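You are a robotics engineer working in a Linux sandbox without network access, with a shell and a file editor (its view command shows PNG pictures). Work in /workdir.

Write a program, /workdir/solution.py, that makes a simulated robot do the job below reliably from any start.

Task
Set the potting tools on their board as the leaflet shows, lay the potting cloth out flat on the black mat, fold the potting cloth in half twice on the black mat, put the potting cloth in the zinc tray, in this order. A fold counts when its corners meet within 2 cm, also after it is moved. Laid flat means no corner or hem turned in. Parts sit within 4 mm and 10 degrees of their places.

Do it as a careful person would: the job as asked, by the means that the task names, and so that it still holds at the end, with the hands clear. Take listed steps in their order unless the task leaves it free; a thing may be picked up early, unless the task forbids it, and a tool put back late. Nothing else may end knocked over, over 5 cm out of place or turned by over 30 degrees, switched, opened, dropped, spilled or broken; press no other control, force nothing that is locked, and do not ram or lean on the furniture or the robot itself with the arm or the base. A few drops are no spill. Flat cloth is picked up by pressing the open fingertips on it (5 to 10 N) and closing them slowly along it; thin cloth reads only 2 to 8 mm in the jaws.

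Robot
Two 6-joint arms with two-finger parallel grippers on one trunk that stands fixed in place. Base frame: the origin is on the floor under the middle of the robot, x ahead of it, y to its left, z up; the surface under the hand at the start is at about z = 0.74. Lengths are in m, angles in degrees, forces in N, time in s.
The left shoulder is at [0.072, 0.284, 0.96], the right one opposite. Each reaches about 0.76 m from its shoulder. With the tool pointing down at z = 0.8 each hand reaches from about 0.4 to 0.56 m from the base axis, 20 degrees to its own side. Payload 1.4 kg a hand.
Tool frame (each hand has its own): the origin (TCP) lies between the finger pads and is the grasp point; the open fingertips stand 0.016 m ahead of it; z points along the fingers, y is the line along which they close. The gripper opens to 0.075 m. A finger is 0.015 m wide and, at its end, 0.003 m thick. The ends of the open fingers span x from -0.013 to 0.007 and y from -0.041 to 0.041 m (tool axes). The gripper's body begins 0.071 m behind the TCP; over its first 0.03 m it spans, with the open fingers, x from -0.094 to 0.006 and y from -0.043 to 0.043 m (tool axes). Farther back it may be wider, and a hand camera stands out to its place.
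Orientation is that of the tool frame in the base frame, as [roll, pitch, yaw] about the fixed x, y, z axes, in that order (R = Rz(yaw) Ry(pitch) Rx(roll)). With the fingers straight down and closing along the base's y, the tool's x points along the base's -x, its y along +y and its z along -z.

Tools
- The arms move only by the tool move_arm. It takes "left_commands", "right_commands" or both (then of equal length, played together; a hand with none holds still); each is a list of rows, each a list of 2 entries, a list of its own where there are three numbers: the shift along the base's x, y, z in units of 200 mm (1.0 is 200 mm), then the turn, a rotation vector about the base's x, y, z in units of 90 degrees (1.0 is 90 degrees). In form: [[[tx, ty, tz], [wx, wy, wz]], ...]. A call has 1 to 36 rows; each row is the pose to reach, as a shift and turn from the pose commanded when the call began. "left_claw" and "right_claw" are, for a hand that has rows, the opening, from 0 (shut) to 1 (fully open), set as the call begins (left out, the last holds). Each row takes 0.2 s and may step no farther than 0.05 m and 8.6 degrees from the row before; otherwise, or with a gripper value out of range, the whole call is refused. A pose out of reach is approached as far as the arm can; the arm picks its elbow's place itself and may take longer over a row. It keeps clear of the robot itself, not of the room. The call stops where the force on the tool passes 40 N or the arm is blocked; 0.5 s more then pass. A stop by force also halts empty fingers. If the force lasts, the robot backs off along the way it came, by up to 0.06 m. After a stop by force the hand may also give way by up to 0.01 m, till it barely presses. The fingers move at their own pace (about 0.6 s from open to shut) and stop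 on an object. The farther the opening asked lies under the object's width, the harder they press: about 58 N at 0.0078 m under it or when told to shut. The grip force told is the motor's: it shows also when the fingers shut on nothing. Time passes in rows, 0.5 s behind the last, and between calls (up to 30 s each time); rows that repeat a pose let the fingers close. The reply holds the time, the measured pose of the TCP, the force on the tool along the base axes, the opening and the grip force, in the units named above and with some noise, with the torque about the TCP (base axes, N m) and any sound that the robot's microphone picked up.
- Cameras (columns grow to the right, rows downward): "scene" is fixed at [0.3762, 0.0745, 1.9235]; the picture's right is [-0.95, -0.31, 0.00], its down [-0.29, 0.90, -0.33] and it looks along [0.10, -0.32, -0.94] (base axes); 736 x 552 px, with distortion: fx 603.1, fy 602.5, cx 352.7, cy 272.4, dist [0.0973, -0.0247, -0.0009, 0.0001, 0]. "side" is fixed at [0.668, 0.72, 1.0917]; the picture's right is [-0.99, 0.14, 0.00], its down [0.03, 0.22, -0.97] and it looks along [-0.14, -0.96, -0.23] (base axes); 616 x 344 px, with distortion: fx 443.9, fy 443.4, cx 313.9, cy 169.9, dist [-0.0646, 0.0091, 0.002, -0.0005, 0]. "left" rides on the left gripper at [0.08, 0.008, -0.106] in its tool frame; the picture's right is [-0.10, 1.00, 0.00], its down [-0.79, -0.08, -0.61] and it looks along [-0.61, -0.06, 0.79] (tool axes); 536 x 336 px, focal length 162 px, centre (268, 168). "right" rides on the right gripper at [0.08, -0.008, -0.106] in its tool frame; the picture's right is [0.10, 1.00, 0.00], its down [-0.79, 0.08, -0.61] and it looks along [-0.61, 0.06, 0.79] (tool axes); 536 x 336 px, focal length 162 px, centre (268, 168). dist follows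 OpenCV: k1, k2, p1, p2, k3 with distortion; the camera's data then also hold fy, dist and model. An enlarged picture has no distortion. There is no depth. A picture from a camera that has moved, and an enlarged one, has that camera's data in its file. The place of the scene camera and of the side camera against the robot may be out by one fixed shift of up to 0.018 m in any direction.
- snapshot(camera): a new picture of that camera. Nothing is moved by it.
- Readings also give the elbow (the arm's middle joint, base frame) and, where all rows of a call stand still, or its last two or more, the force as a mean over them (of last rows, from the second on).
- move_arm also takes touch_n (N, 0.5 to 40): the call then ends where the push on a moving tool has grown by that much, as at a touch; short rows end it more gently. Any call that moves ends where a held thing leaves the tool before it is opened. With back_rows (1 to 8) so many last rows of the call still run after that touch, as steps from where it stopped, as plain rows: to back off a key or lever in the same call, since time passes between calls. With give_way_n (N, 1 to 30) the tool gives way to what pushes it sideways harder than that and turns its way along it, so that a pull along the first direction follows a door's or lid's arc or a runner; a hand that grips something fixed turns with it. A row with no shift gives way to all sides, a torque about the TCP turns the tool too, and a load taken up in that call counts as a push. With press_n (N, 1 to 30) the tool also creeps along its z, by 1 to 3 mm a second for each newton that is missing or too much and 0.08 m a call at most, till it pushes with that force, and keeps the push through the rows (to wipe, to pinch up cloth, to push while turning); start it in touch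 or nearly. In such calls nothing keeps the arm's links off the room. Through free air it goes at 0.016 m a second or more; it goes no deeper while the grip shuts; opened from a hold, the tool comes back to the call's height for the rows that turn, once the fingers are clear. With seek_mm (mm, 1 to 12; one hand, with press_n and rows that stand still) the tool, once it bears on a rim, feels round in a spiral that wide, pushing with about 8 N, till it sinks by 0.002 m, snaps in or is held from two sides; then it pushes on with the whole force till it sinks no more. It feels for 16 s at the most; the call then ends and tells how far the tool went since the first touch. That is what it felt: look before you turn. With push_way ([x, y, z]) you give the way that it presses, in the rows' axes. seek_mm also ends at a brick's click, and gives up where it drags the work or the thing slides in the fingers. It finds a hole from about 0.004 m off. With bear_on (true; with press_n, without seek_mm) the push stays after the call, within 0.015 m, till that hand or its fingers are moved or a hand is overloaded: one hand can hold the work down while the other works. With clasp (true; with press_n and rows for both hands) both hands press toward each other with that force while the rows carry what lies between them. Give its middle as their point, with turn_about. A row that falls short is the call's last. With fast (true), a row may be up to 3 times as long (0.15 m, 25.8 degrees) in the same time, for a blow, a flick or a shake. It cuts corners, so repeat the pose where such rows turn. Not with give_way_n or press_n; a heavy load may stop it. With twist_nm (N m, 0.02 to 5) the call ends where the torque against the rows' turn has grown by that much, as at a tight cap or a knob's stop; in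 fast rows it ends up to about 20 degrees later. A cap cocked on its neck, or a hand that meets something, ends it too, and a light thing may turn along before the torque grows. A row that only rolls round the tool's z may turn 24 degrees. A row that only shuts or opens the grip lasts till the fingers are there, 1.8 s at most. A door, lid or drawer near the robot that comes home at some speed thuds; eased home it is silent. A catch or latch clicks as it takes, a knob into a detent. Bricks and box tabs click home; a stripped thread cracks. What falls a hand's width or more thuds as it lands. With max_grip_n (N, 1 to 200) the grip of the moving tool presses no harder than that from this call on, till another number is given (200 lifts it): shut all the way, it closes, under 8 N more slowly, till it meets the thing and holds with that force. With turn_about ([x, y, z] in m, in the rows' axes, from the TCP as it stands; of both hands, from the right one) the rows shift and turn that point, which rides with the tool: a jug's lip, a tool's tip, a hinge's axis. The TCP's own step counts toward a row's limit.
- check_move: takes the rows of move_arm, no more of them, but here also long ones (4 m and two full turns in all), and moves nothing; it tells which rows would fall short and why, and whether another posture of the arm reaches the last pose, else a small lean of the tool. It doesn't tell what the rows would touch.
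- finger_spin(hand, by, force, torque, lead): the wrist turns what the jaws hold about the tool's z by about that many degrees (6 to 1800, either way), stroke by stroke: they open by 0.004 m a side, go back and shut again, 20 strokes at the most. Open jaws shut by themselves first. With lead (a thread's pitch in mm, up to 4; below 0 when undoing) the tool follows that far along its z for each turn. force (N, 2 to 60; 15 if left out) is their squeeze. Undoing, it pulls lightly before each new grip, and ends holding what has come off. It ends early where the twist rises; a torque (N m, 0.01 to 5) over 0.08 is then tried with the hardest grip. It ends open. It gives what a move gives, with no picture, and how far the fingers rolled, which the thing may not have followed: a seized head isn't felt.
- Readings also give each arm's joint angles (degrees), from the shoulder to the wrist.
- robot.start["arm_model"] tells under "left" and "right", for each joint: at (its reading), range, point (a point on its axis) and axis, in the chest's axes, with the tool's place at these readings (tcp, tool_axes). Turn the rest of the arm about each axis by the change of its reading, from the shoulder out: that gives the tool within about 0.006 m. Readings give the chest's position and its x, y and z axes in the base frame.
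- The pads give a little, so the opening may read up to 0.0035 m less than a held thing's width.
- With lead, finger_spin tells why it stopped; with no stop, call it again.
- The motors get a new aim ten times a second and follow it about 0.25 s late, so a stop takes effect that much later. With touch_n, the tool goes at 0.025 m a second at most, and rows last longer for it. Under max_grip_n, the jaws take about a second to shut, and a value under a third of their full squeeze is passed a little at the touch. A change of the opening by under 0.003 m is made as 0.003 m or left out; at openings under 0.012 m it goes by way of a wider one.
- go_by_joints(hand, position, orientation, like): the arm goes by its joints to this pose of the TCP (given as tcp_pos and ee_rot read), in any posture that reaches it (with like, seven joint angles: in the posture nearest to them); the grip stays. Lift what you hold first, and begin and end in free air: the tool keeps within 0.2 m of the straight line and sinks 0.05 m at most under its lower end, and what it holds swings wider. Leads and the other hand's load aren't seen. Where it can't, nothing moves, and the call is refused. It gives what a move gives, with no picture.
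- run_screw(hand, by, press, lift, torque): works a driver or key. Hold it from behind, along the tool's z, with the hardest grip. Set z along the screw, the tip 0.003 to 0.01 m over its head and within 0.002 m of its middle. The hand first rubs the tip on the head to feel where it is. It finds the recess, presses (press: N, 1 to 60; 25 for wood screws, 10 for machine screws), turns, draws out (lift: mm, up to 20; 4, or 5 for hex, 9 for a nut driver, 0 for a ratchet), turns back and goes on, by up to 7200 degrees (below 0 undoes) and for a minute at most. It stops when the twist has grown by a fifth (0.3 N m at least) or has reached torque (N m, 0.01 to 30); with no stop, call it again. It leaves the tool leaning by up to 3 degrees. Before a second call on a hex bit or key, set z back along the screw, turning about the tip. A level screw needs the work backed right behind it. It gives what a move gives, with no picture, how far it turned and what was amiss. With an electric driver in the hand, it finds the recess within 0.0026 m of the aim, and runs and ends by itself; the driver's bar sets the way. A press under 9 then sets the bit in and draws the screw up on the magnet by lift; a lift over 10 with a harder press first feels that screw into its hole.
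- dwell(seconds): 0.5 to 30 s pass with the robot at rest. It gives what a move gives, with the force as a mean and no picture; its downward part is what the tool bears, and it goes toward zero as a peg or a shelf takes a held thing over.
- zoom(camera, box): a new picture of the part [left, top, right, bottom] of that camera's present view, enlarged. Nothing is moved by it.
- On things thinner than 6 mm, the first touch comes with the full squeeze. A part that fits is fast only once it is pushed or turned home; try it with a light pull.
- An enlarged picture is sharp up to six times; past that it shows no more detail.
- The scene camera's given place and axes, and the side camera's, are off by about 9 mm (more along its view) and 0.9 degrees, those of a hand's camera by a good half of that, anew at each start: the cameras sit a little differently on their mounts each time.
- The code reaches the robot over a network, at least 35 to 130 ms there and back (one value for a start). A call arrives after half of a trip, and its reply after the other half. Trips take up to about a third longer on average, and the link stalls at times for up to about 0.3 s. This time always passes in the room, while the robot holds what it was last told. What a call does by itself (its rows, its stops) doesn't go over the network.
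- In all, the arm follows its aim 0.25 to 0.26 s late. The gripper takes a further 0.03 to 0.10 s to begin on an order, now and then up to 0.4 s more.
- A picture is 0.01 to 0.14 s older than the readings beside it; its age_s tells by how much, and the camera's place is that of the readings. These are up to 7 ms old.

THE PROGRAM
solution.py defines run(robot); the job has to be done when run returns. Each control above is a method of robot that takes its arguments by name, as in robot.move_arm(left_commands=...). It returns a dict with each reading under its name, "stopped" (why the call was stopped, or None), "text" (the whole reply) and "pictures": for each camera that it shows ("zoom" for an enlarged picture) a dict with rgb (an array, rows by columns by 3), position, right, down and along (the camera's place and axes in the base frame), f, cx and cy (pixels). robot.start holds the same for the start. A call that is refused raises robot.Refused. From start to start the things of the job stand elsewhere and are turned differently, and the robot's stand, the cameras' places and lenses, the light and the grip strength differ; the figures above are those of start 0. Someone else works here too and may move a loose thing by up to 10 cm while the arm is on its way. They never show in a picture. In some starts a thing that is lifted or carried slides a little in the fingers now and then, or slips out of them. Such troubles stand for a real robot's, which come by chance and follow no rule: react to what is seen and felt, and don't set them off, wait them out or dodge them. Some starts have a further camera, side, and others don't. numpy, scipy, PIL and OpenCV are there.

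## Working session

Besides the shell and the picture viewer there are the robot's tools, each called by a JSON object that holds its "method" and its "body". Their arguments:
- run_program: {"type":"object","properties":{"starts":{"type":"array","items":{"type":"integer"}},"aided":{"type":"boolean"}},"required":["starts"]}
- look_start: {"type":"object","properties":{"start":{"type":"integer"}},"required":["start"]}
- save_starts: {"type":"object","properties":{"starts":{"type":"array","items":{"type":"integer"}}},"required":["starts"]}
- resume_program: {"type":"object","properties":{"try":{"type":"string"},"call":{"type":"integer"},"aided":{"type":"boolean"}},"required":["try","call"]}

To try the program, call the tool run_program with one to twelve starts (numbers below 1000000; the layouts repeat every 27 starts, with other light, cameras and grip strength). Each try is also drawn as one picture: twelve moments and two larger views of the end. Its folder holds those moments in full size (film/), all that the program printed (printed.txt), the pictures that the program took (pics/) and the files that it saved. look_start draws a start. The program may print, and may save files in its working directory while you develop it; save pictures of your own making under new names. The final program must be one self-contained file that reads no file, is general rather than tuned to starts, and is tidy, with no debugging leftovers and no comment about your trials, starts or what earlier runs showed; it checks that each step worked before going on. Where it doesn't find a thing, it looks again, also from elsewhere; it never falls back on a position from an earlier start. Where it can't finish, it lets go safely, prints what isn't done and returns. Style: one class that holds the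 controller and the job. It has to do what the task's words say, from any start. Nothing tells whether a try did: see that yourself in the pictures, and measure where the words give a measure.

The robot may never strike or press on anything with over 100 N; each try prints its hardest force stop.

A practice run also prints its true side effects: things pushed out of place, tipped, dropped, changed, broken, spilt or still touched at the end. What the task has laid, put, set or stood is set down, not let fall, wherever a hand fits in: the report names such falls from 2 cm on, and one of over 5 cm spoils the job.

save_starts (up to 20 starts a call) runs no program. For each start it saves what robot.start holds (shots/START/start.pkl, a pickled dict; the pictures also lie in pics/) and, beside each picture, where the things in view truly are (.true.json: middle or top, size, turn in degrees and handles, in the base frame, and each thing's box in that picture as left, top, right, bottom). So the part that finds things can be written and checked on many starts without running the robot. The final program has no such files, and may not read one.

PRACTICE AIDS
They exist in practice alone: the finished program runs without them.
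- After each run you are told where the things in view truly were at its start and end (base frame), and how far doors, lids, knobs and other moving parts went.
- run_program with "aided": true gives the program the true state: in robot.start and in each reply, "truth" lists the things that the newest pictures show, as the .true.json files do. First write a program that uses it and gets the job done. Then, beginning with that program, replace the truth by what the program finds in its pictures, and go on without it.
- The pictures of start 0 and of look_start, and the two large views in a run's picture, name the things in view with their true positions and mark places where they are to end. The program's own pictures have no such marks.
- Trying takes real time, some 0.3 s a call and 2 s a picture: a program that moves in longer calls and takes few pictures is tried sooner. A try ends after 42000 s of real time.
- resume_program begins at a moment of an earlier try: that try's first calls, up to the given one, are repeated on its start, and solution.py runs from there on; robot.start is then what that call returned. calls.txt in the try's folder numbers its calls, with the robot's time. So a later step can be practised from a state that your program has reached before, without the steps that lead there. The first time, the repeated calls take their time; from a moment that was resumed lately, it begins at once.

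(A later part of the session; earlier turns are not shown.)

```bash
cd /workdir && cat src/p_cloth.py
```

```text
    # ------------------------------------------------------------ handling the cloth

    def look_at_cloth(self, name="scene", near=None, half=0.36):
        """The cloth as a camera shows it round the mat or round a place, or None."""
        grid = lift_to(plan_points(self.mat[:2, 3] if near is None else near, half), MAT_Z + 0.002)
        cam = self.zoom_on(name, grid[::len(grid) - 1, ::len(grid) - 1].reshape(-1, 3))
        hidden = cam.covered.astype(np.uint8)
        paint_hull(hidden, cam, apply(self.board, box_corners([0, 0, -0.01], [*BOARD_HALF + 0.003, 0.011])))
        for part in [s for parts in self.item_solids().values() for s in parts]:
            paint_hull(hidden, cam, apply(part.T, box_corners([0, 0, 0], part.half + part.radius * np.array([1, 1, 0]))))
        pixels = project(cam, grid)
        tones, unknown = sample(cam.tones, pixels), (sample(hidden, pixels) > 0) | ~in_view(cam, pixels)
        unknown[[0, -1]] = unknown[:, [0, -1]] = True
        unknown |= apply(inverse(self.table_frame()), grid)[..., 0] < -MAT_HALF[0] - 0.012
        on_mat = (np.abs(apply(inverse(self.mat), grid)[..., :2]) < MAT_HALF).all(2)
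        bare = on_mat & ~unknown & (tones[..., 0] - tones[..., 1] < 0.13)
        if bare.sum() > 2000:
            tones[..., :2] -= np.median(tones[bare], 0)[:2] - 0.02
        view = cloth_view(grid[0, 0, :2], tones, unknown, near)
        if view: view.rgb = sample(cam.rgb, pixels); view.tones = tones; view.unk = unknown  # DEV
        return view

    def pinch_options(self, hand, point, along, gap, play=0.2, moves=(), height=MAT_Z):
        """Tool poses that set both fingertips on the mat, closing about along a heading, and can go on by these moves; and their costs."""
        options = [(off, hand_axes(along + off + side, lean)) for off in np.unique([-play, 0, play])
                   for side in (-math.pi / 2, math.pi / 2) for lean in np.radians(np.arange(-28, 41, 4))]
        T = tip_poses(np.array([R for _, R in options]), lift_to(point, height))
        slack, room = self.pose_quality(hand, T, gap, skip=("table", OTHER[hand]))
        for move in [pose(p=0.05 * UP), *moves]:
            slack = np.minimum(slack, self.angles_for(hand, move @ T)[1])
        return T, (3 * np.abs([off for off, _ in options]) + 4 * (1 + T[:, 2, 2]) + 4 * np.maximum(0.25 - slack, 0)
                   + 60 * np.maximum(0.025 - room, 0) + 50 * ((slack < 0.03) | (room < 0.006)))

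    def pinch_pose(self, hand, point, along, gap, play=0.2):
        T, cost = self.pinch_options(hand, point, along, gap, play)
        return T[cost.argmin()], float(cost.min())

    def pinch_pair(self, points, along, gap):
        """Poses for both hands to pinch at their points side by side, and their cost."""
        (A, a), (B, b) = (self.pinch_options(h, points[h], along, gap, 0.0) for h in HANDS)
        i, k = np.nonzero(a[:, None] + b < 50)
        if not len(i):
            return None, math.inf
        cost = a[i] + b[k] + 2 * crowding(self.arms_apart({"left": A[i], "right": B[k]}, gap))
        return {"left": A[i[cost.argmin()]], "right": B[k[cost.argmin()]]}, float(cost.min())

    def work_jaws(self, hands, gap, rows=1, **options):
        """Sets the opening while the arms keep their aim."""
        call = {}
        for h in hands:
            call[h + "_commands"], call[h + "_claw"] = [[[0, 0, 0], [0, 0, 0]]] * rows, min(1.0, gap / FULL_GAP)
        self.reading = self.robot.move_arm(**call, **options)
        for h in hands:
            self.aim_lost[h] = bool(self.aim_lost[h] or self.reading["stopped"] or "press_n" in options)

    def push(self, hands, force):
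        """Options of a move that keep the fingertips pressed straight down."""
        return {"press_n": force, "push_way": unit(sum(unit(give(h, self.motor_angles(h))[1]) for h in hands)).tolist()}

    def touch_down(self, poses, gap, force, within=0.01):
        """Sets the open fingertips of one or both hands on the cloth, this near their places along the closing line, and presses."""
        aims = dict(poses)
        for _ in range(3):
            self.follow({h: [shifted(T, 0.014 * UP)] for h, T in aims.items()}, 0.03)
            for h, T in aims.items():
                self.settle(h, shifted(T, 0.014 * UP), 0.0015, 2)
            self.follow({h: [shifted(T, 0.001 * UP)] for h, T in aims.items()}, 0.008, free=False, still=1)
            misses = {h: (self.tip(h) - apply(poses[h], FINGERTIP)) * [1, 1, 0] for h in aims}
            aims = {h: shifted(T, -0.7 * misses[h]) for h, T in aims.items() if abs(misses[h] @ T[:3, 1]) > within}
            if not aims:
                break
            log('   again', {h: np.round(misses[h] * 1e3, 1) for h in aims})  # DEV
        self.trail = [{h: self.tip(h) for h in poses}]  # DEV
        angles = {h: self.angles_for(h, shifted(self.where(h), np.clip(T[2, 3] - 0.001 - self.where(h)[2, 3], -0.004, 0) * UP))[0] for h, T in poses.items()}
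        self.play({h: [q + force * give(h, q)[0]] for h, q in angles.items()})
        self.work_jaws(poses, gap, 2, **self.push(poses, force))
        self.trail.append({h: self.tip(h) for h in poses})  # DEV

    def pinch(self, poses, gap, lift=0.025, within=0.01):
        """Presses the open fingertips on the cloth and shuts them slowly; tells whether they hold cloth."""
        self.touch_down(poses, gap, 7, within)
        for grip in (6, 25):
            self.work_jaws(poses, 0, max_grip_n=grip, **self.push(poses, 7))
        self.trail.append({h: self.tip(h) for h in poses})  # DEV
        self.follow({h: [shifted(self.where(h), lift * UP)] for h in poses}, 0.015)
        for h, T in poses.items(): log('   pinch', h, 'lean', round(np.degrees(np.arccos(-T[2, 2]))), self.gap(h), np.round((np.array([t[h] for t in self.trail]) - apply(T, FINGERTIP)) * 1e3).astype(int).tolist())  # DEV
        return all(map(self.holds_cloth, poses))

    def stroke(self, hand, T, by, gap, swing=0.0):
        """Presses the fingertips on the cloth and draws it along the mat, turning it as well."""
        self.travel(hand, shifted(T, 0.05 * UP), gap, still=0)
        self.touch_down({hand: T}, gap, 3)
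        start, by, count = self.where(hand), lift_to(by, 0.0), math.ceil(max(norm(by) / 0.01 + 0.4, abs(swing) / 0.07))
        parts = np.arange(1, count + 1) / count
        path = tip_poses(np.array([turn(s * swing * UP) @ start[:3, :3] for s in parts]), self.tip(hand) + np.outer(parts, by + STROKE_LAG * unit(by)))
        self.aim[hand] = self.motor_angles(hand)
        self.play({hand: list(self.angles_for(hand, path)[0])}, **self.push([hand], 3))
        self.trail.append({hand: self.tip(hand)})  # DEV
        self.follow({hand: [shifted(self.where(hand), 0.05 * UP)]}, 0.02, still=0)
        log('   stroke', hand, np.round(by * 1e3), round(np.degrees(swing)), np.round((np.array([t[hand] for t in self.trail]) - apply(T, FINGERTIP)) * 1e3).astype(int).tolist())  # DEV

    def holds_cloth(self, hand):
        return 0.001 < self.gap(hand) < 0.03

    def cloth_shift(self, hand, view, point):
        """How far the cloth round a point lies from where a view showed it, as a hand's camera sees it; None if it is not that cloth."""
        near = self.look_at_cloth(hand, point, 0.06)
        if near is None:
            return None
        known = (near.unknown == 0).astype(np.float32)
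        wider = plan_sample(view, view.red, plan_points(point, 0.075))
        scores = np.nan_to_num(cv2.matchTemplate(wider, near.red, cv2.TM_CCOEFF_NORMED, mask=known), posinf=0, neginf=0)
        scores = cv2.resize(scores, None, fx=4, fy=4, interpolation=cv2.INTER_CUBIC)
        shift = 0.015 - ((np.array(cv2.minMaxLoc(scores)[3]) + 0.5) / 4 - 0.5) * PLAN_STEP
        log('   shift', hand, np.round(shift * 1e3, 1), '%.2f' % scores.max(), 'known %.2f' % known.mean()); dev_near(self, near, view, point)  # DEV
        return shift if scores.max() > 0.6 and np.abs(shift).max() < 0.013 else None

    def let_go(self, hands, gap=0.04):
        self.work_jaws(hands, gap)
        self.follow({h: [shifted(self.where(h), 0.07 * UP)] for h in hands}, 0.025, still=0)

    def stretch(self, longest):
        """Draws the hands apart until the cloth between them is taut; gives the length that it has between them."""
        poses = {h: self.where(h) for h in HANDS}
        span = self.tip("left") - self.tip("right")
        wanted = reached = norm(span)
        while wanted < longest and wanted - reached < 0.02 and all(map(self.holds_cloth, HANDS)):
            wanted += 0.03
            self.follow({h: [shifted(poses[h], SIDE[h] * unit(span) * (wanted - norm(span)) / 2)] for h in HANDS}, 0.02, free=False)
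            reached = norm(self.tip("left") - self.tip("right"))
        log('   stretch %.3f -> %.3f %.3f' % (norm(span), wanted, reached), self.gap('left'), self.gap('right'))  # DEV
        return reached - 0.6 * (wanted - reached)

    # ------------------------------------------------------------ laying the cloth down

    def ground_costs(self):
        """A map of how unfit each place round the mat is for the cloth, and one of the room that a hand has there."""
        grid = box_grid(self.mat[:2, 3], (0.6, 0.6), 0.01, MAT_Z + 0.008)
        parts = self.furniture()
        tall = [s for group in self.item_solids().values() for s in group if s.half[2] > 0.015]

        def away(solids, z=0.0):
            return np.min([distance_to(s, grid + z * UP) for s in solids] + [np.ones(len(grid))], 0)

        def within(distance, margin):
            return np.clip(1 - distance / margin, 0, 1)

        off_mat, tray = distance_to(solid(self.mat, (*MAT_HALF, 0.1)), grid), [solid(self.tray, (*TRAY_HALF, TRAY_RIM))]
        platform = away([solid(pose(p=PLATFORM[0]), PLATFORM[1] + [0, 0, 0.1])])
        front = apply(inverse(self.table_frame()), grid)[:, 0] + MAT_HALF[0] + 0.012
        cost = (np.clip(off_mat / 0.015 + 0.5, 0, 1) + 8 * np.maximum(off_mat, 0) + 6 * within(away(tray), 0.015)
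                + 15 * within(away(parts["board"]), 0.02) + 15 * within(away(tall), 0.06) + 6 * within(platform, 0.02)
                + 6 * within(away(parts["leaflet"], 0.03), 0.02) + 4 * within(front, 0.01))
        room = np.min([away(tray + parts["board"]), away(tall) - 0.03, platform - 0.02, front + 0.01], 0)
        return NS(origin=grid[0, :2], cost=cost.reshape(121, 121), room=room.reshape(121, 121))

    def lay_options(self, hands, span, outline, drag):
        """Places to lay the cloth, best first. The hands end a span apart; outline(s) is the cloth's half width s behind them."""
        ground = self.ground_costs()

        behind, widths = np.array(outline).T
        s = np.linspace(behind[0], behind[-1], 13)
        shape = np.array([(-b, w * k) for b, w in zip(s, np.interp(s, behind, widths)) for k in np.linspace(-1, 1, 13)])
        trail = shape[-13:] - [drag, 0]
        middles = box_grid(self.mat[:2, 3], (0.15, 0.15), 0.01)[:, :2]
        options = []
        for way in heading(self.mat[:, 0]) + np.radians(np.arange(0, 360, 10)):
            m = direction(way)
            axes, fronts = np.array([m, across(m)]), middles + m * behind[-1] / 2
            common = (map_value(ground, ground.cost, fronts[:, None] + shape @ axes).mean(1)
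                      + 0.04 * map_value(ground, ground.cost, fronts[:, None] + trail @ axes).mean(1)
                      + 0.1 * np.linalg.norm(middles - self.mat[:2, 3], axis=1))
            for side in (1, -1) if len(hands) == 2 else (0,):
                if side * m[0] < -0.2:
                    continue
                cost, ends = common + 0.1 * (1 - side * m[0]) * abs(side), {}
                for h in hands:
                    ends[h] = fronts + side * SIDE[h] * across(m) * span / 2
                    last, first = (np.linalg.norm(p - SHOULDER[h][:2], axis=1) for p in (ends[h], ends[h] - m * behind[-1]))
                    cost = cost + (4 * np.maximum(last - 0.63, 0) + 20 * np.maximum(last - 0.68, 0) + 6 * np.maximum(0.2 - last, 0)
                                   + 3 * np.maximum(first - 0.63, 0) + 20 * np.maximum(first - 0.72, 0) + 6 * np.maximum(0.19 - first, 0)
                                   + 12 * np.maximum(0.03 - map_value(ground, ground.room, ends[h]), 0))
                k = cost.argmin()
                options.append(NS(cost=float(cost[k]), way=m, side=side, ends={h: ends[h][k] for h in hands}))
        return sorted(options, key=lambda o: o.cost)

    def lay_route(self, end, way, length, drag, ground=MAT_Z):
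        """Where a hand goes to trail hanging cloth of this length onto the ground and to end at a place."""
        steps = [(-length - drag - 0.015, length + 0.035), (-length - drag, length - 0.02), (-length + 0.02, length - 0.04),
                 (-0.025, 0.025), (0.0, 0.005)]
        return [np.r_[end + s * way, ground + z] for s, z in steps]

    def lay_down(self, options, length, grips):
        """Takes the hanging cloth to the first place that the arms can serve and lays it there; gives that place."""
        starts = {h: self.where(h) for h in grips}
        for option, drag in [(o, d) for o in options[:4] for d in (0.07, 0.035, 0.0)] + [(o, 0.0) for o in options[4:12]]:
            routes = {h: self.lay_route(option.ends[h], option.way, length, drag) for h in grips}
            if any(distance_to(solid(pose(p=PLATFORM[0]), PLATFORM[1] + [0, 0, 1]), r[0]) < 0.025 for r in routes.values()):
                continue
            axes = {h: [turn([0, 0, heading(-option.way) - grips[h].inward]) @ grips[h].axes] * 5 for h in grips}
            plans, cost = self.plan_routes(starts, routes, axes)
            if cost < 50:
                log('   lay', 'way %.0f' % np.degrees(heading(option.way)), 'cost %.2f %.1f' % (option.cost, cost), 'drag', drag, 'len %.2f' % length, list(option.ends.values()))  # DEV
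                self.follow(plans, 0.03, free=False)
                return option
        return None

    # ------------------------------------------------------------ spreading the cloth

    def choose_grips(self, view, trailing, rng, noise):
        """The two points of the outline that are most worth holding, each with its hand."""
        def worth(c):
            out = c.tip - view.middle
            return (c.own + 0.25 * np.clip((2.0 - c.angle) / 0.5, 0, 1) + 1.5 * norm(out) + rng.normal(0, noise)
                    + (0.3 * np.clip(unit(out) @ trailing, -0.5, 0.5) if trailing is not None else 0))

        rated = [(worth(c), c) for c in view.corners]
        pairs = []
        for (worth_a, a), (worth_b, b) in itertools.permutations(rated, 2):
            span = a.tip - b.tip
            length = norm(span)
            score = worth_a + worth_b - 8 * max(0.2 - length, 0) - 0.35 * (1 - span[1] / length)
            if view.share > 0.35:
                score += 0.6 * (0.28 < length < 0.41 and hem_between(view, a, b)) - 1.2 * (length > 0.42)
            if span[1] > -0.3 * length and length > 0.1:
                pairs.append((score, {"left": a, "right": b}))
        best = None
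        for score, pair in sorted(pairs, key=lambda p: -p[0])[:10]:
            if best is not None and score < best[0]:
                break
            grips = {h: self.corner_grip(h, view, pair[h], pair[OTHER[h]].tip) for h in HANDS}
            score -= sum(0.15 * g.effort + 8 * max(g.cost - 0.04, 0) for g in grips.values())
            if max(g.effort for g in grips.values()) < 50 and (best is None or score > best[0]):
                if self.arms_apart({h: grips[h].pose[None] for h in HANDS}, PINCH_GAP).min() > 0.025:
                    best = (score, grips)

    def corner_grip(self, hand, view, corner, toward):
        """A pinch at a corner that closes along the hem leading toward another place."""
        other = unit(toward - corner.tip)
        along = max(corner.sides, key=lambda s: s @ other) if corner.angle > 1.1 else unit(sum(corner.sides))
        best = None
        for k, way in enumerate([along, unit(sum(corner.sides)), across(along)]):
            grip = grip_by_corner(view, corner, heading(way), PINCH_GAP, 0.0 if corner.own > 0.5 and k != 1 else 0.5)
            grip.pose, grip.effort = self.pinch_pose(hand, grip.point, grip.along, PINCH_GAP)
            grip.effort += 1.5 * k
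            best = grip if best is None or grip.effort < best.effort else best
            if best.effort < 1.5:
                break
        best.corner, best.toward, best.axes = corner, toward, best.pose[:3, :3]
        return best

    def take_corner(self, hand, grip):
        """Looks at a corner once more and pinches it; gives the grip that holds, or None."""
        for attempt in range(3):
            view = self.look_at_cloth("scene", grip.corner.tip, 0.12)
            seen = [c for c in (view.corners if view else []) if norm(c.tip - grip.corner.tip) < 0.045]
            if not seen:
                self.travel(hand, shifted(grip.pose, 0.1 * UP), PINCH_GAP)
                view = self.look_at_cloth(hand, grip.corner.tip, 0.1)
                seen = [c for c in (view.corners if view else []) if norm(c.tip - grip.corner.tip) < 0.045]
                log('   hand cam', hand, len(seen))  # DEV
            if seen:
                corner = min(seen, key=lambda c: norm(c.tip - grip.corner.tip) - 0.015 * c.own)
                again = self.corner_grip(hand, view, corner, grip.toward)
                log('   moved', hand, np.round((again.point - grip.point) * 1e3), 'own %.1f' % corner.own)  # DEV
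                grip = again if again.effort < 50 else grip
            inside = unit(sum(grip.corner.sides))
            T = shifted(grip.pose, np.r_[0.006 * attempt * inside, 0])
            self.travel(hand, shifted(T, 0.07 * UP), PINCH_GAP + 0.005 * attempt, still=0)
            if self.pinch({hand: T}, PINCH_GAP + 0.005 * attempt):
                return grip
            self.let_go([hand], PINCH_GAP)
        return None

    def single_grip(self, view, rng):
        """A pinch for one hand at some place of the outline that it can reach."""
        marks = [NS(tip=p, sides=(unit(view.middle - p),) * 2, angle=0.0, own=0.0) for p in view.outline[rng.integers(len(view.outline), size=6)]]
        grips = [(h, self.corner_grip(h, view, c, view.middle)) for c in view.corners + marks for h in HANDS]
        hand, grip = min(grips, key=lambda g: 0.15 * g[1].effort - g[1].corner.own + rng.normal(0, 0.4))
        return {hand: grip} if grip.effort < 50 else None

    def lay_from_one_hand(self, hand, grip):
        """Draws the cloth over the mat with the one hand that holds it."""
        grip.inward = heading(self.mat[:2, 3] - self.tip(hand)[:2])
        self.carry({hand: [np.r_[(self.tip(hand)[:2] + self.mat[:2, 3]) / 2, max(self.tip(hand)[2], MAT_Z + 0.25)]]})
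        return self.lay_down(self.lay_options([hand], 0.0, [(0.0, 0.03), (0.34, 0.14)], 0.07), 0.36, {hand: grip})

    def lay_from_both_hands(self, view, held):
        """Lifts the cloth, draws it taut and lays it down, if it can with the side that lay up still up."""
        span, middle = held["left"].point - held["right"].point, (held["left"].point + held["right"].point) / 2
        body = (view.middle - middle) @ across(unit(span))
        width = norm(self.tip("left") - self.tip("right"))
        first = self.lay_options(HANDS, 0.28, [(-0.01, 0.185), (0.35, 0.185)], 0.07)[0]
        line = first.ends["left"] - first.ends["right"]
        over = (first.ends["left"] + first.ends["right"]) / 2 - 0.18 * first.way
        up = {h: np.r_[self.tip(h)[:2] + 0.3 * (view.middle - middle), MAT_Z + 0.16] for h in HANDS}
        high = {h: np.r_[over + SIDE[h] * unit(line) * max(width, min(width + 0.04, 0.2)) / 2, MAT_Z + 0.41] for h in HANDS}
        swing = turn([0, 0, wrap(heading(line) - heading(span))])
        if not self.carry({h: [up[h], high[h]] for h in HANDS}, {h: [held[h].axes, swing @ held[h].axes] for h in HANDS}):
            log('   NO LIFT')  # DEV
            return None
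        width = self.stretch(0.47)
        if not all(map(self.holds_cloth, HANDS)):
            return None
        dev_hang(self)  # DEV
        length = float(np.interp(width, [0.15, 0.25, 0.33, 0.40], [0.42, 0.355, 0.35, 0.27]))
        outline = [(-0.012, max(width / 2 + 0.04, 0.15)), (length, np.interp(width, [0.32, 0.38], [0.185, 0.02]))]
        options = sorted(self.lay_options(HANDS, width, outline, 0.07), key=lambda o: o.cost + 0.6 * (o.side * body < -0.05))
        log('   flip', round(body, 3), options[0].side)  # DEV
        for side in (options[0].side, -options[0].side):
            for h in HANDS:
                held[h].inward = heading(span) + side * math.pi / 2
            laid = self.lay_down([o for o in options if o.side == side], length, held)
            if laid:
                return laid
        return None

    def put_down(self, gap=0.04):
        """Brings whatever cloth the hands still hold down to the mat, and lets go."""
        hands = [h for h in HANDS if self.gap(h) < 0.03 and np.abs(self.motor_angles(h) - PARKED).max() > 0.1]
        for _ in range(3):
            high = [h for h in hands if self.holds_cloth(h) and self.tip(h)[2] > MAT_Z + 0.03]
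            if high:
                inward = self.mat[:2, 3] - np.mean([self.tip(h)[:2] for h in high], 0)
                log('   put down', high)  # DEV
                any(self.carry({h: [np.r_[self.tip(h)[:2] + s * inward, MAT_Z + 0.015]] for h in high}, free=False) for s in (0.7, 1.0, 0.3, 0.0))
        if hands:
            self.let_go(hands, gap)

    def spread_once(self, view, grips):
        """Takes the cloth by two corners, or by one, and lays it down anew; gives the way that its free side trails."""
        held = {}
        for hand in sorted(grips, key=lambda h: -grips[h].corner.own):
            grip = self.take_corner(hand, grips[hand])
            if grip is not None:
                held[hand] = grip
                if len(held) == 1:
                    self.carry({hand: [self.tip(hand) + np.r_[0.02 * unit(grip.toward - grip.point), 0]]}, still=0)
        laid = self.lay_from_both_hands(view, held) if len(held) == 2 else None
        holding = [h for h in held if self.holds_cloth(h)]
        if len(holding) == 1 and (self.tip(holding[0])[2] > MAT_Z + 0.08 or view.share < 0.5 or len(grips) == 1):
            self.work_jaws([OTHER[holding[0]]], PINCH_GAP)
            self.park([OTHER[holding[0]]])
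            laid = self.lay_from_one_hand(holding[0], held[holding[0]])
        self.put_down()
        return laid and -laid.way

    # ------------------------------------------------------------ smoothing the cloth

    def cloth_in_sight(self):
        """The cloth, wherever it lies on the table, as the scene camera shows it or else a hand's; or None."""
        self.park()
        self.track_furniture(self.picture("scene"))
        looks = [("scene", middle) for middle in (None, *apply(self.table_frame(), [[0, 0.4, 0], [0, -0.4, 0]])[:, :2])]
        for camera, middle in itertools.chain(looks, ((hand, None) for hand in self.lookouts())):
            view = self.look_at_cloth(camera, middle)
            if view is not None and view.share > 0.08:
                return view
        return None

    def best_square(self, corners):
        """The corners of the nearest good place on the mat for the outspread cloth."""
        ground, middle = self.ground_costs(), corners.mean(0)
        yaw = heading(sum(direction(heading(c - middle) - k * math.pi / 2) for k, c in enumerate(corners)))
        middles, options = box_grid(self.mat[:2, 3], (0.08, 0.08), 0.008)[:, :2], []
        for swing in np.radians(np.arange(-44, 45, 4)):
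            cost = (8 * self.footprint_costs(ground, middles, direction(yaw + swing + math.pi / 4), (CLOTH_SIDE / 2 + 0.01,) * 2)
                    + np.linalg.norm(middles - middle, axis=1) + 0.2 * abs(swing) + 4 * np.maximum(middles[:, 0] - 0.5, 0))
            options.append((cost.min(), middles[cost.argmin()], yaw + swing))
        _, middle, yaw = min(options, key=lambda o: o[0])
        return np.array([middle + CLOTH_SIDE / math.sqrt(2) * direction(yaw + k * math.pi / 2) for k in range(4)])

    def draw_cloth(self, point, by, swing=0.0, gap=STROKE_GAP, height=MAT_Z):
        """Strokes the cloth from a point by a shift and a turn, with the hand that is best for it; tells whether one could."""
        options, moves = [], [flat_pose(*point + s * by, 0.0, s * swing) @ pose(p=-lift_to(point, 0.0)) for s in (0.5, 1.0)]
        for hand, off in itertools.product(HANDS, (0.0, 0.4, -0.4, 0.8, -0.8, 1.2, -1.2)):
            T, cost = self.pinch_options(hand, point, heading(point - SHOULDER[hand][:2]) + math.pi / 2 + off, gap, 0.0, moves, height)
            _, room = self.pose_quality(hand, np.array(moves) @ T[cost.argmin()], gap, ("table", OTHER[hand]))
            options.append((cost.min() + 0.1 * abs(off) + norm(point - SHOULDER[hand][:2]) + 50 * (room.min() < 0.006), hand, T[cost.argmin()]))
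        cost, hand, T = min(options, key=lambda o: o[0])
        if cost < 50:
            self.stroke(hand, T, by, gap, swing)
        return cost < 50

    def smooth(self, view):
        """Strokes the cloth outward at its corners until it lies square on the mat; gives the last view and whether it does."""
        worn, least = np.zeros(4), []
        for _ in range(14):
            state = squareness(view)
            goal = self.best_square(state.corners)
            order = np.argsort([heading(turn(-heading(self.mat[:, 0]) * UP)[:2, :2] @ (c - state.middle)) for c in state.corners])
            astray = np.linalg.norm(goal - state.corners, axis=1).max()
            dev_smooth(self, view, state, astray)  # DEV
            least.append(min(least[-1:] + [max(state.flaw, 0.4 * astray)]))
            if least[-1] < FLAT_FLAW and max(state.flaw, 0.4 * astray) < FLAT_FLAW:
                return view, True
            if view.share < 0.8 or (len(least) > 5 and least[-1] > least[-6] - 0.002):
                break
            out = np.array([unit(c - goal.mean(0)) for c in goal])
            hidden = np.maximum(state.missing, np.maximum(state.notches, np.roll(state.notches, 1)))
            short = np.maximum(state.short, 0)
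            need = (np.roll(hidden, 2) + 0.5 * hidden + 0.4 * np.maximum(state.slack, 0) + 0.3 * (short + np.roll(short, 1))
                    + 0.5 * ((goal - state.corners) * out).sum(1))
            for k in np.argsort(-(need + 0.01) * 0.45 ** worn[np.argsort(order)]):
                by = goal[k] - state.corners[k] + out[k] * min(0.008 + 1.5 * hidden[k - 2], 0.05)
                outward = float(np.clip(by @ out[k], 0.016, 0.08))
                by = outward * out[k] + np.clip(by @ across(out[k]), -outward, outward) * across(out[k])
                point = state.corners[k] - out[k] * (0.036 + state.missing[k])
                if self.draw_cloth(point, by):
                    worn = 0.7 * worn + (order == k)
                    break
            view = self.cloth_in_sight()
            if view is None:
                break
        return view, view is not None and squareness(view).flaw < 1.4 * FLAT_FLAW

    def lay_flat(self):
        """Lays the cloth out until it lies flat on the mat; gives the view of it, or None."""
        rng, trailing, failed, self.heap = np.random.default_rng(int(self.reading["clock"])), None, 0, []
        for _ in range(14):
            view = self.cloth_in_sight()
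            if view is not None and view.share > 0.85 and squareness(view).flaw < 0.07:
                view, flat = self.smooth(view)
                if flat:
                    return view
            if view is None:
                continue
            grips = (failed < 3 and self.choose_grips(view, trailing, rng, 0.05 + 0.15 * failed)) or self.single_grip(view, rng)
            dev_round(self, view, grips)  # DEV
            trailing = self.spread_once(view, grips) if grips else None
            failed = (failed + 1) % 4 if trailing is None else 0
        return None
```

```bash
cd /workdir && cat src/q_fold.py src/r_job.py
```

```text
    # ------------------------------------------------------------ folding

    def footprint_costs(self, ground, middles, u, half):
        """How unfit the mat is for a rectangle of cloth at these middles, with its first half size along u."""
        shape = box_grid((0, 0), half, 0.02)[:, :2] @ np.array([u, across(u)])
        return map_value(ground, ground.cost, np.asarray(middles)[..., None, :] + shape).mean(-1)

    def crease_grips(self, view, corners, sides):
        """The ways for two hands to pinch a crease that runs from the middle of one of these sides to the opposite one."""
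        halves, grips = (corners + np.roll(corners, -1, 0)) / 2, []
        for k in sides:
            u = unit(halves[k] - halves[k - 2])
            left, right = inset_point(view, halves[k], -u, HEM_INSET), inset_point(view, halves[k - 2], u, HEM_INSET)
            poses, cost = self.pinch_pair({"left": left, "right": right}, heading(across(u)), FOLD_GAP)
            grips.append(NS(u=u, middle=(left + right) / 2, reach=norm(left - right) / 2, poses=poses, cost=cost))
        return [grip for grip in grips if grip.cost < 50]

    def fold_places(self, grips, sequel):
        """Where cloth that hangs from its crease may be laid, best first; sequel(way) rates the way that the crease comes to face."""
        ground, middles, places = self.ground_costs(), box_grid(self.mat[:2, 3], (0.14, 0.14), 0.014)[:, :2], []
        for grip, side in itertools.product(grips, (1, -1)):
            way = side * across(grip.u)
            cost = (grip.cost + sequel(way) + 8 * self.footprint_costs(ground, middles, grip.u, (grip.reach + HEM_INSET + 0.01, HALF_SIDE / 2 + 0.015))
                    + 0.1 * map_value(ground, ground.cost, middles - way * (HALF_SIDE / 2 + FOLD_DRAG)) + np.linalg.norm(middles - grip.middle, axis=1))
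            for h in HANDS:
                end = middles + SIDE[h] * grip.u * grip.reach + way * (HALF_SIDE / 2 - RIDGE)
                last, first = (np.linalg.norm(p - SHOULDER[h][:2], axis=1) for p in (end, end - way * (HALF_SIDE + FOLD_DRAG)))
                cost = cost + (8 * np.maximum(last - 0.5, 0) + 8 * np.maximum(first - 0.6, 0) + 8 * np.maximum(0.26 - np.minimum(last, first), 0)
                               + 15 * np.maximum(0.06 - map_value(ground, ground.room, end), 0))
            places += [NS(cost=float(cost[k]), grip=grip, way=way, middle=middles[k]) for k in np.argsort(cost)[[0, 8, 30, 80]]]
        return sorted(places, key=lambda place: place.cost)

    def plan_folds(self, grips, tilt, sequel):
        """Ways to lift the cloth by its crease and lay it down, the fingers at last tilted toward it; best first."""
        found = []
        for place in self.fold_places(grips, sequel):
            grip = place.grip
            lay = [lift_to(place.middle + place.way * (HALF_SIDE / 2 - RIDGE - back), MAT_Z + height + 0.003 * tilt) for back, height in FOLD_ROUTE]
            route = np.array([lift_to(grip.middle, MAT_Z + HALF_SIDE + 0.032), *lay])
            tilts = [np.eye(3)] * (len(route) - 2) + [turn(tilt * lift_to(across(place.way), 0.0))] * 2
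            place.plans, effort = self.plan_routes(grip.poses, {h: route + lift_to(SIDE[h] * grip.reach * grip.u, 0.0) for h in HANDS},
                                                   {h: [R @ grip.poses[h][:3, :3] for R in tilts] for h in HANDS}, creased=True)
            place.parts = (grip.cost, place.cost, effort)  # DEV
            place.cost += 0.2 * effort
            found += [place] if effort < 50 else []
            if len(found) == 6:
                break
        return sorted(found, key=lambda place: place.cost)

    def to_tray(self):
        return unit(self.tray[:2, 3] - self.mat[:2, 3])

    def first_folds(self, view):
        return self.plan_folds(self.crease_grips(view, squareness(view).corners, range(4)), FOLD_TILT, lambda way: -0.2 * way @ self.to_tray())

    def second_folds(self, view, strip):
        return self.plan_folds(self.crease_grips(view, strip.corners, (0, 2)), 0.0, lambda way: -0.3 * unit(way + strip.facing) @ self.to_tray())

    def strip_places(self, strip):
        """The strip's present place and the best place on the mat for its second fold, each with its cost."""
        ground, middles = self.ground_costs(), np.vstack([strip.middle, box_grid(self.mat[:2, 3], (0.14, 0.14), 0.014)[:, :2]])
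        reach, places = np.max([np.linalg.norm(middles - SHOULDER[h][:2], axis=1) for h in HANDS], 0), []
        for swing in np.radians(np.roll(np.arange(-120, 121, 10), -12)):
            facing = direction(heading(strip.facing) + swing)
            cost = (6 * self.footprint_costs(ground, middles, facing, (HALF_SIDE / 2 + 0.01, HALF_SIDE + 0.01)) + 0.25 * abs(swing)
                    + 2 * np.linalg.norm(middles - strip.middle, axis=1) - 0.3 * facing @ self.to_tray() + 5 * np.maximum(reach - 0.46, 0))
            for k in [0] * (not places) + list(np.argsort(cost)[[0, 5, 15]]):
                span = (HALF_SIDE / 2 - HEM_INSET - 0.004 * bool(places)) * facing
                grip = min(self.pinch_pair({"left": middles[k] + s * span, "right": middles[k] - s * span}, heading(across(facing)), FOLD_GAP)[1] for s in (1, -1))
                places.append(NS(cost=cost[k] + grip, middle=middles[k], swing=swing, grip=grip))
        return places[0], min(places[1:], key=lambda place: place.cost)

    def steer_strip(self, strip, place):
        """Draws the strip by the corner, and in the way, that bring it nearest to a place."""
        ground, options, length = self.ground_costs(), [], across(strip.facing)
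        for corner, angle, run in itertools.product(strip.corners, np.radians(range(0, 101, 20)), (0.025, 0.05, 0.09, 0.13)):
            out, aside = (u * np.sign(u @ (corner - strip.middle)) for u in (length, strip.facing))
            point, by = corner - 0.028 * (out + aside), run * (math.cos(angle) * out + math.sin(angle) * aside)
            corners, swing = towed(strip.corners, point, by)
            lying = self.footprint_costs(ground, corners.mean(0), direction(heading(length) + swing), (HALF_SIDE, HALF_SIDE / 2))
            cramped = max(0.03 - map_value(ground, ground.room, point + by), 0) + 0.01 * map_value(ground, ground.cost, np.array([point, point + by])).sum()
            options.append((0.3 * abs(place.swing - swing) + norm(place.middle - corners.mean(0)) + 0.15 * lying + 3 * cramped + 0.1 * run, point, by, swing))
        return any(self.draw_cloth(*option[1:]) for option in sorted(options, key=lambda o: o[0])[:25])

    def arrange_strip(self, closed):
        """Turns and straightens the strip until both hands can take it across its middle; gives the view and the strip, or None."""
        for attempt in range(14):
            view = self.cloth_in_sight()
            strip = view and oblong(view, closed)
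            if not strip or not 0.4 < view.share < 0.56:
                return None
            closed, short, (here, best) = strip.facing, CLOTH_SIDE - strip.sides[[0, 2]], self.strip_places(strip)
            flaw = max(*short, *strip.ragged[[0, 2]], 0.7 * strip.skew)
            dev_strip(self, view, strip, flaw, here, best)  # DEV
            if attempt == 13 and flaw < 0.02:
                return view, strip
            if flaw < 0.035 and (here.grip > best.grip + 1.2 or here.cost > best.cost + 0.5 + 0.15 * attempt):
                self.steer_strip(strip, best)
            elif flaw > 0.008 + 0.0004 * attempt:
                k = 2 * int(short.argmax())
                ends = sorted(((k, k + 1), (k + 1, k)), key=lambda e: (strip.corners[e[0]] - strip.corners[e[1]]) @ (strip.middle - best.middle))
                any(self.draw_cloth(strip.corners[i] + 0.04 * unit(strip.middle - strip.corners[i]) + 0.01 * unit(strip.corners[3 - i] - strip.corners[i]),
                                    (0.015 + flaw) * unit(strip.corners[i] - strip.corners[other])) for i, other in ends)
            else:
                return view, strip
        return None

    def fold(self, view, places):
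        """Pinches the crease with both hands, lifts the cloth and lays it at the first passable place; gives that place, or None."""
        for place in places:
            poses = place.grip.poses
            for hand, T in poses.items():
                if norm(self.where(hand) - shifted(T, 0.06 * UP)) > 0.1:
                    self.travel(hand, shifted(T, 0.06 * UP), FOLD_GAP, still=2)
            if self.passable({h: [T, *place.plans[h]] for h, T in poses.items()}):
                break
        else:
            return None
        dev_place(self, place)  # DEV
        shifts = {h: self.cloth_shift(h, view, apply(T, FINGERTIP)[:2]) for h, T in poses.items()}
        if any(shift is None for shift in shifts.values()):
            return None
        held = self.pinch({h: shifted(T, lift_to(shifts[h], 0.0)) for h, T in poses.items()}, FOLD_GAP, 0.012, 0.003)
        dev_ridge(self, view, place, shifts)  # DEV
        if not held:
            self.let_go(HANDS, FOLD_GAP)
            return None
        self.follow(place.plans, 0.03, free=False)
        dev_laid(self)  # DEV
        self.release_crease(HANDS)
        return place

    def release_crease(self, hands):
        """Opens a little and draws the fingers back off the crease."""
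        if max(self.tip(h)[2] for h in hands) > MAT_Z + 0.03:
            return self.put_down()
        self.work_jaws(hands, 0.016)
        back = {h: shifted(self.where(h), 0.004 * UP - 0.035 * self.where(h)[:3, 2]) for h in hands}
        return self.follow({h: [T, shifted(T, 0.05 * UP)] for h, T in back.items()}, 0.02, still=0)

    def fold_once(self):
        """Lays the cloth out flat and folds it in half; gives the way that the crease faces, or None."""
        for _ in range(4):
            view = self.lay_flat()
            if view is None:
                break
            dev_stage(self, 'flat')  # DEV
            place = self.fold(view, self.first_folds(view))
            if place:
                return place.way
        return None

    def fold_again(self, closed):
        """Folds the strip, whose crease faces this way, in half; gives the ways that both creases face, or None."""
        dev_stage(self, 'fold1', closed)  # DEV
        for _ in range(3):
            view, strip = self.arrange_strip(closed) or (None, None)
            if strip is None:
                break
            dev_stage(self, 'strip', strip.facing)  # DEV
            closed, place = strip.facing, self.fold(view, self.second_folds(view, strip))
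            if place:
                return closed, place.way
        return None

    # ------------------------------------------------------------ taking the folded cloth to the tray

    def aim_packet(self, creases):
        """Turns the folded cloth until its closed corner points at the tray; gives its view and outline, or None if it is not folded."""
        for attempt in range(5):
            view = self.cloth_in_sight()
            if view is None or not 0.19 < view.share < 0.32:
                return None
            packet = oblong(view, creases[1])
            packet.creases = across(packet.facing) * np.sign(across(packet.facing) @ creases[0]), packet.facing
            swing = wrap(heading(self.tray[:2, 3] - packet.middle) - heading(sum(packet.creases)))
            dev_packet(self, view, packet, swing)  # DEV
            if abs(swing) < 0.3 or attempt == 4:
                break
            swing = next((s for s in np.clip(swing, -1.4, 1.4) * np.array([1, 0.6, 0.3]) if self.draw_cloth(packet.middle, np.zeros(2), s, 0.06)), 0.0)
            creases = [direction(heading(way) + swing) for way in packet.creases]
        return view, packet

    def plan_tow(self, point, along, by):
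        """How one hand takes the folded cloth by its crease at a point and tows it, low, over the rim into the tray."""
        route = [*lift_to([point + 0.04 * unit(by), point + by - 0.03 * unit(by)], MAT_Z + TOW_HEIGHT), lift_to(point + by, TRAY_Z + 0.009)]
        best = NS(cost=math.inf)
        for hand in HANDS:
            poses, costs = self.pinch_options(hand, point, along, TOW_GAP, 0.0, height=MAT_Z + 0.007)
            for half in np.split(np.arange(len(poses)), 2):
                k = half[costs[half].argmin()]
                if costs[k] < min(best.cost, 50):
                    plans, cost = self.plan_routes({hand: poses[k]}, {hand: route}, creased=True)
                    if cost < 50 and costs[k] + 0.2 * cost < best.cost:
                        best = NS(cost=costs[k] + 0.2 * cost, hand=hand, pose=poses[k], plans=plans)
        return best

    def tow(self, view, packet, aside, wary):
        """Takes the folded cloth this far from its closed corner and tows it into the tray; tells whether it was held."""
        k = int((packet.corners[1] - packet.corners[0]) @ packet.creases[0] > 0)
        apex, along, back = packet.corners[k], packet.corners[1 - k] - packet.corners[k], packet.corners[3 - k] - packet.corners[k]
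        point = apex + unit(back) * max(norm(back) - HALF_SIDE + RIDGE - 0.008, 0.003) + aside * unit(along)
        by = self.tray[:2, 3] - packet.middle
        plan = self.plan_tow(point, heading(across(along)), by + 0.015 * unit(by))
        log('   tow', plan.cost, plan.cost < 50 and plan.hand, 'size', packet.sides)  # DEV
        if plan.cost >= 50:
            return False
        hand = plan.hand
        self.travel(hand, shifted(plan.pose, 0.06 * UP), TOW_GAP, still=2)
        shift = self.cloth_shift(hand, view, point)
        if shift is None and wary:
            return False
        T = plan.pose if shift is None else shifted(plan.pose, lift_to(shift / 2, 0.0))
        for goal, step in ((shifted(T, 0.035 * UP), 0.02), (T, 0.012)):
            self.follow({hand: [goal]}, step)
            self.settle(hand, goal, 0.002, 2)
        self.work_jaws([hand], 0, 2, max_grip_n=25)
        log('   tow grip', self.gap(hand))  # DEV
        if not self.holds_cloth(hand):
            self.let_go([hand], TOW_GAP)
            return False
        self.follow(plan.plans, 0.025, free=False)
        dev_laid(self)  # DEV
        self.release_crease([hand])
        return True

    def settle_in_tray(self):
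        """Slides the folded cloth off the tray's rim, square into its middle; gives the view of it once it lies inside, or None."""
        for attempt in range(4):
            self.park()
            self.track_furniture(self.picture("scene"))
            view = self.look_at_cloth("scene", self.tray[:2, 3], 0.3)
            if view is None:
                break
            margin = (TRAY_HALF - np.abs(apply(inverse(self.tray), lift_to(view.outline, TRAY_Z))[:, :2])).min()
            dev_tray(self, view, margin)  # DEV
            if margin > (0.026, 0.016, 0.008, 0.004)[attempt]:
                return view
            packet = oblong(view, self.tray[:2, 0])
            if attempt == 3 or norm(packet.middle - self.tray[:2, 3]) > 0.11:
                break
            swing = 0.8 * wrap(heading(self.tray[:, 0]) - heading(packet.facing))
            self.draw_cloth(packet.middle, self.tray[:2, 3] - packet.middle, swing, 0.06, TRAY_Z + 0.002)
        return None

    def stow_cloth(self, creases):
        """Brings the folded cloth, whose creases face these ways, into the tray; tells whether it lies there and is still folded."""
        dev_stage(self, 'fold2', creases)  # DEV
        for attempt, aside in enumerate((0.03, 0.03, 0.045, 0.06, 0.03)):
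            view, packet = self.aim_packet(creases) or (None, None)
            if packet is None:
                break
            creases, view = packet.creases, self.tow(view, packet, aside, attempt < 1) and self.settle_in_tray()
            if view:
                return 0.19 < view.share < 0.32
        return False

    # ------------------------------------------------------------ the job

    def take_bearings(self):
        """Finds mat, board and tray and measures the arms against them; tells whether it found them."""
        self.park()
        if not any(self.survey() for _ in range(3)):
            return False
        self.calibrate()
        self.review()
        return True

    def fill_board(self):
        self.clear_board()
        return self.set_tools()

    def put_cloth_away(self):
        """Lays the cloth out, folds it twice and puts it in the tray; it begins anew where a step has not worked."""
        self.clear_tray()
        dev_stage(self, 'items')  # DEV
        for _ in range(4):
            closed = self.fold_once()
            creases = None if closed is None else self.fold_again(closed)
            if creases is not None and self.stow_cloth(creases):
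                return True
        return False

    def perform(self):
        """Takes the steps in their order until one fails; gives those that are not done."""
        steps = {"finding mat, board and tray": self.take_bearings, "setting the tools on their board": self.fill_board,
                 "laying out and folding the cloth and putting it in the tray": self.put_cloth_away}
        undone = list(itertools.dropwhile(lambda name: steps[name](), steps))
        if self.homes and not self.return_furniture():
            undone.append("putting board and tray back in their places")
        self.park()
        return undone
```

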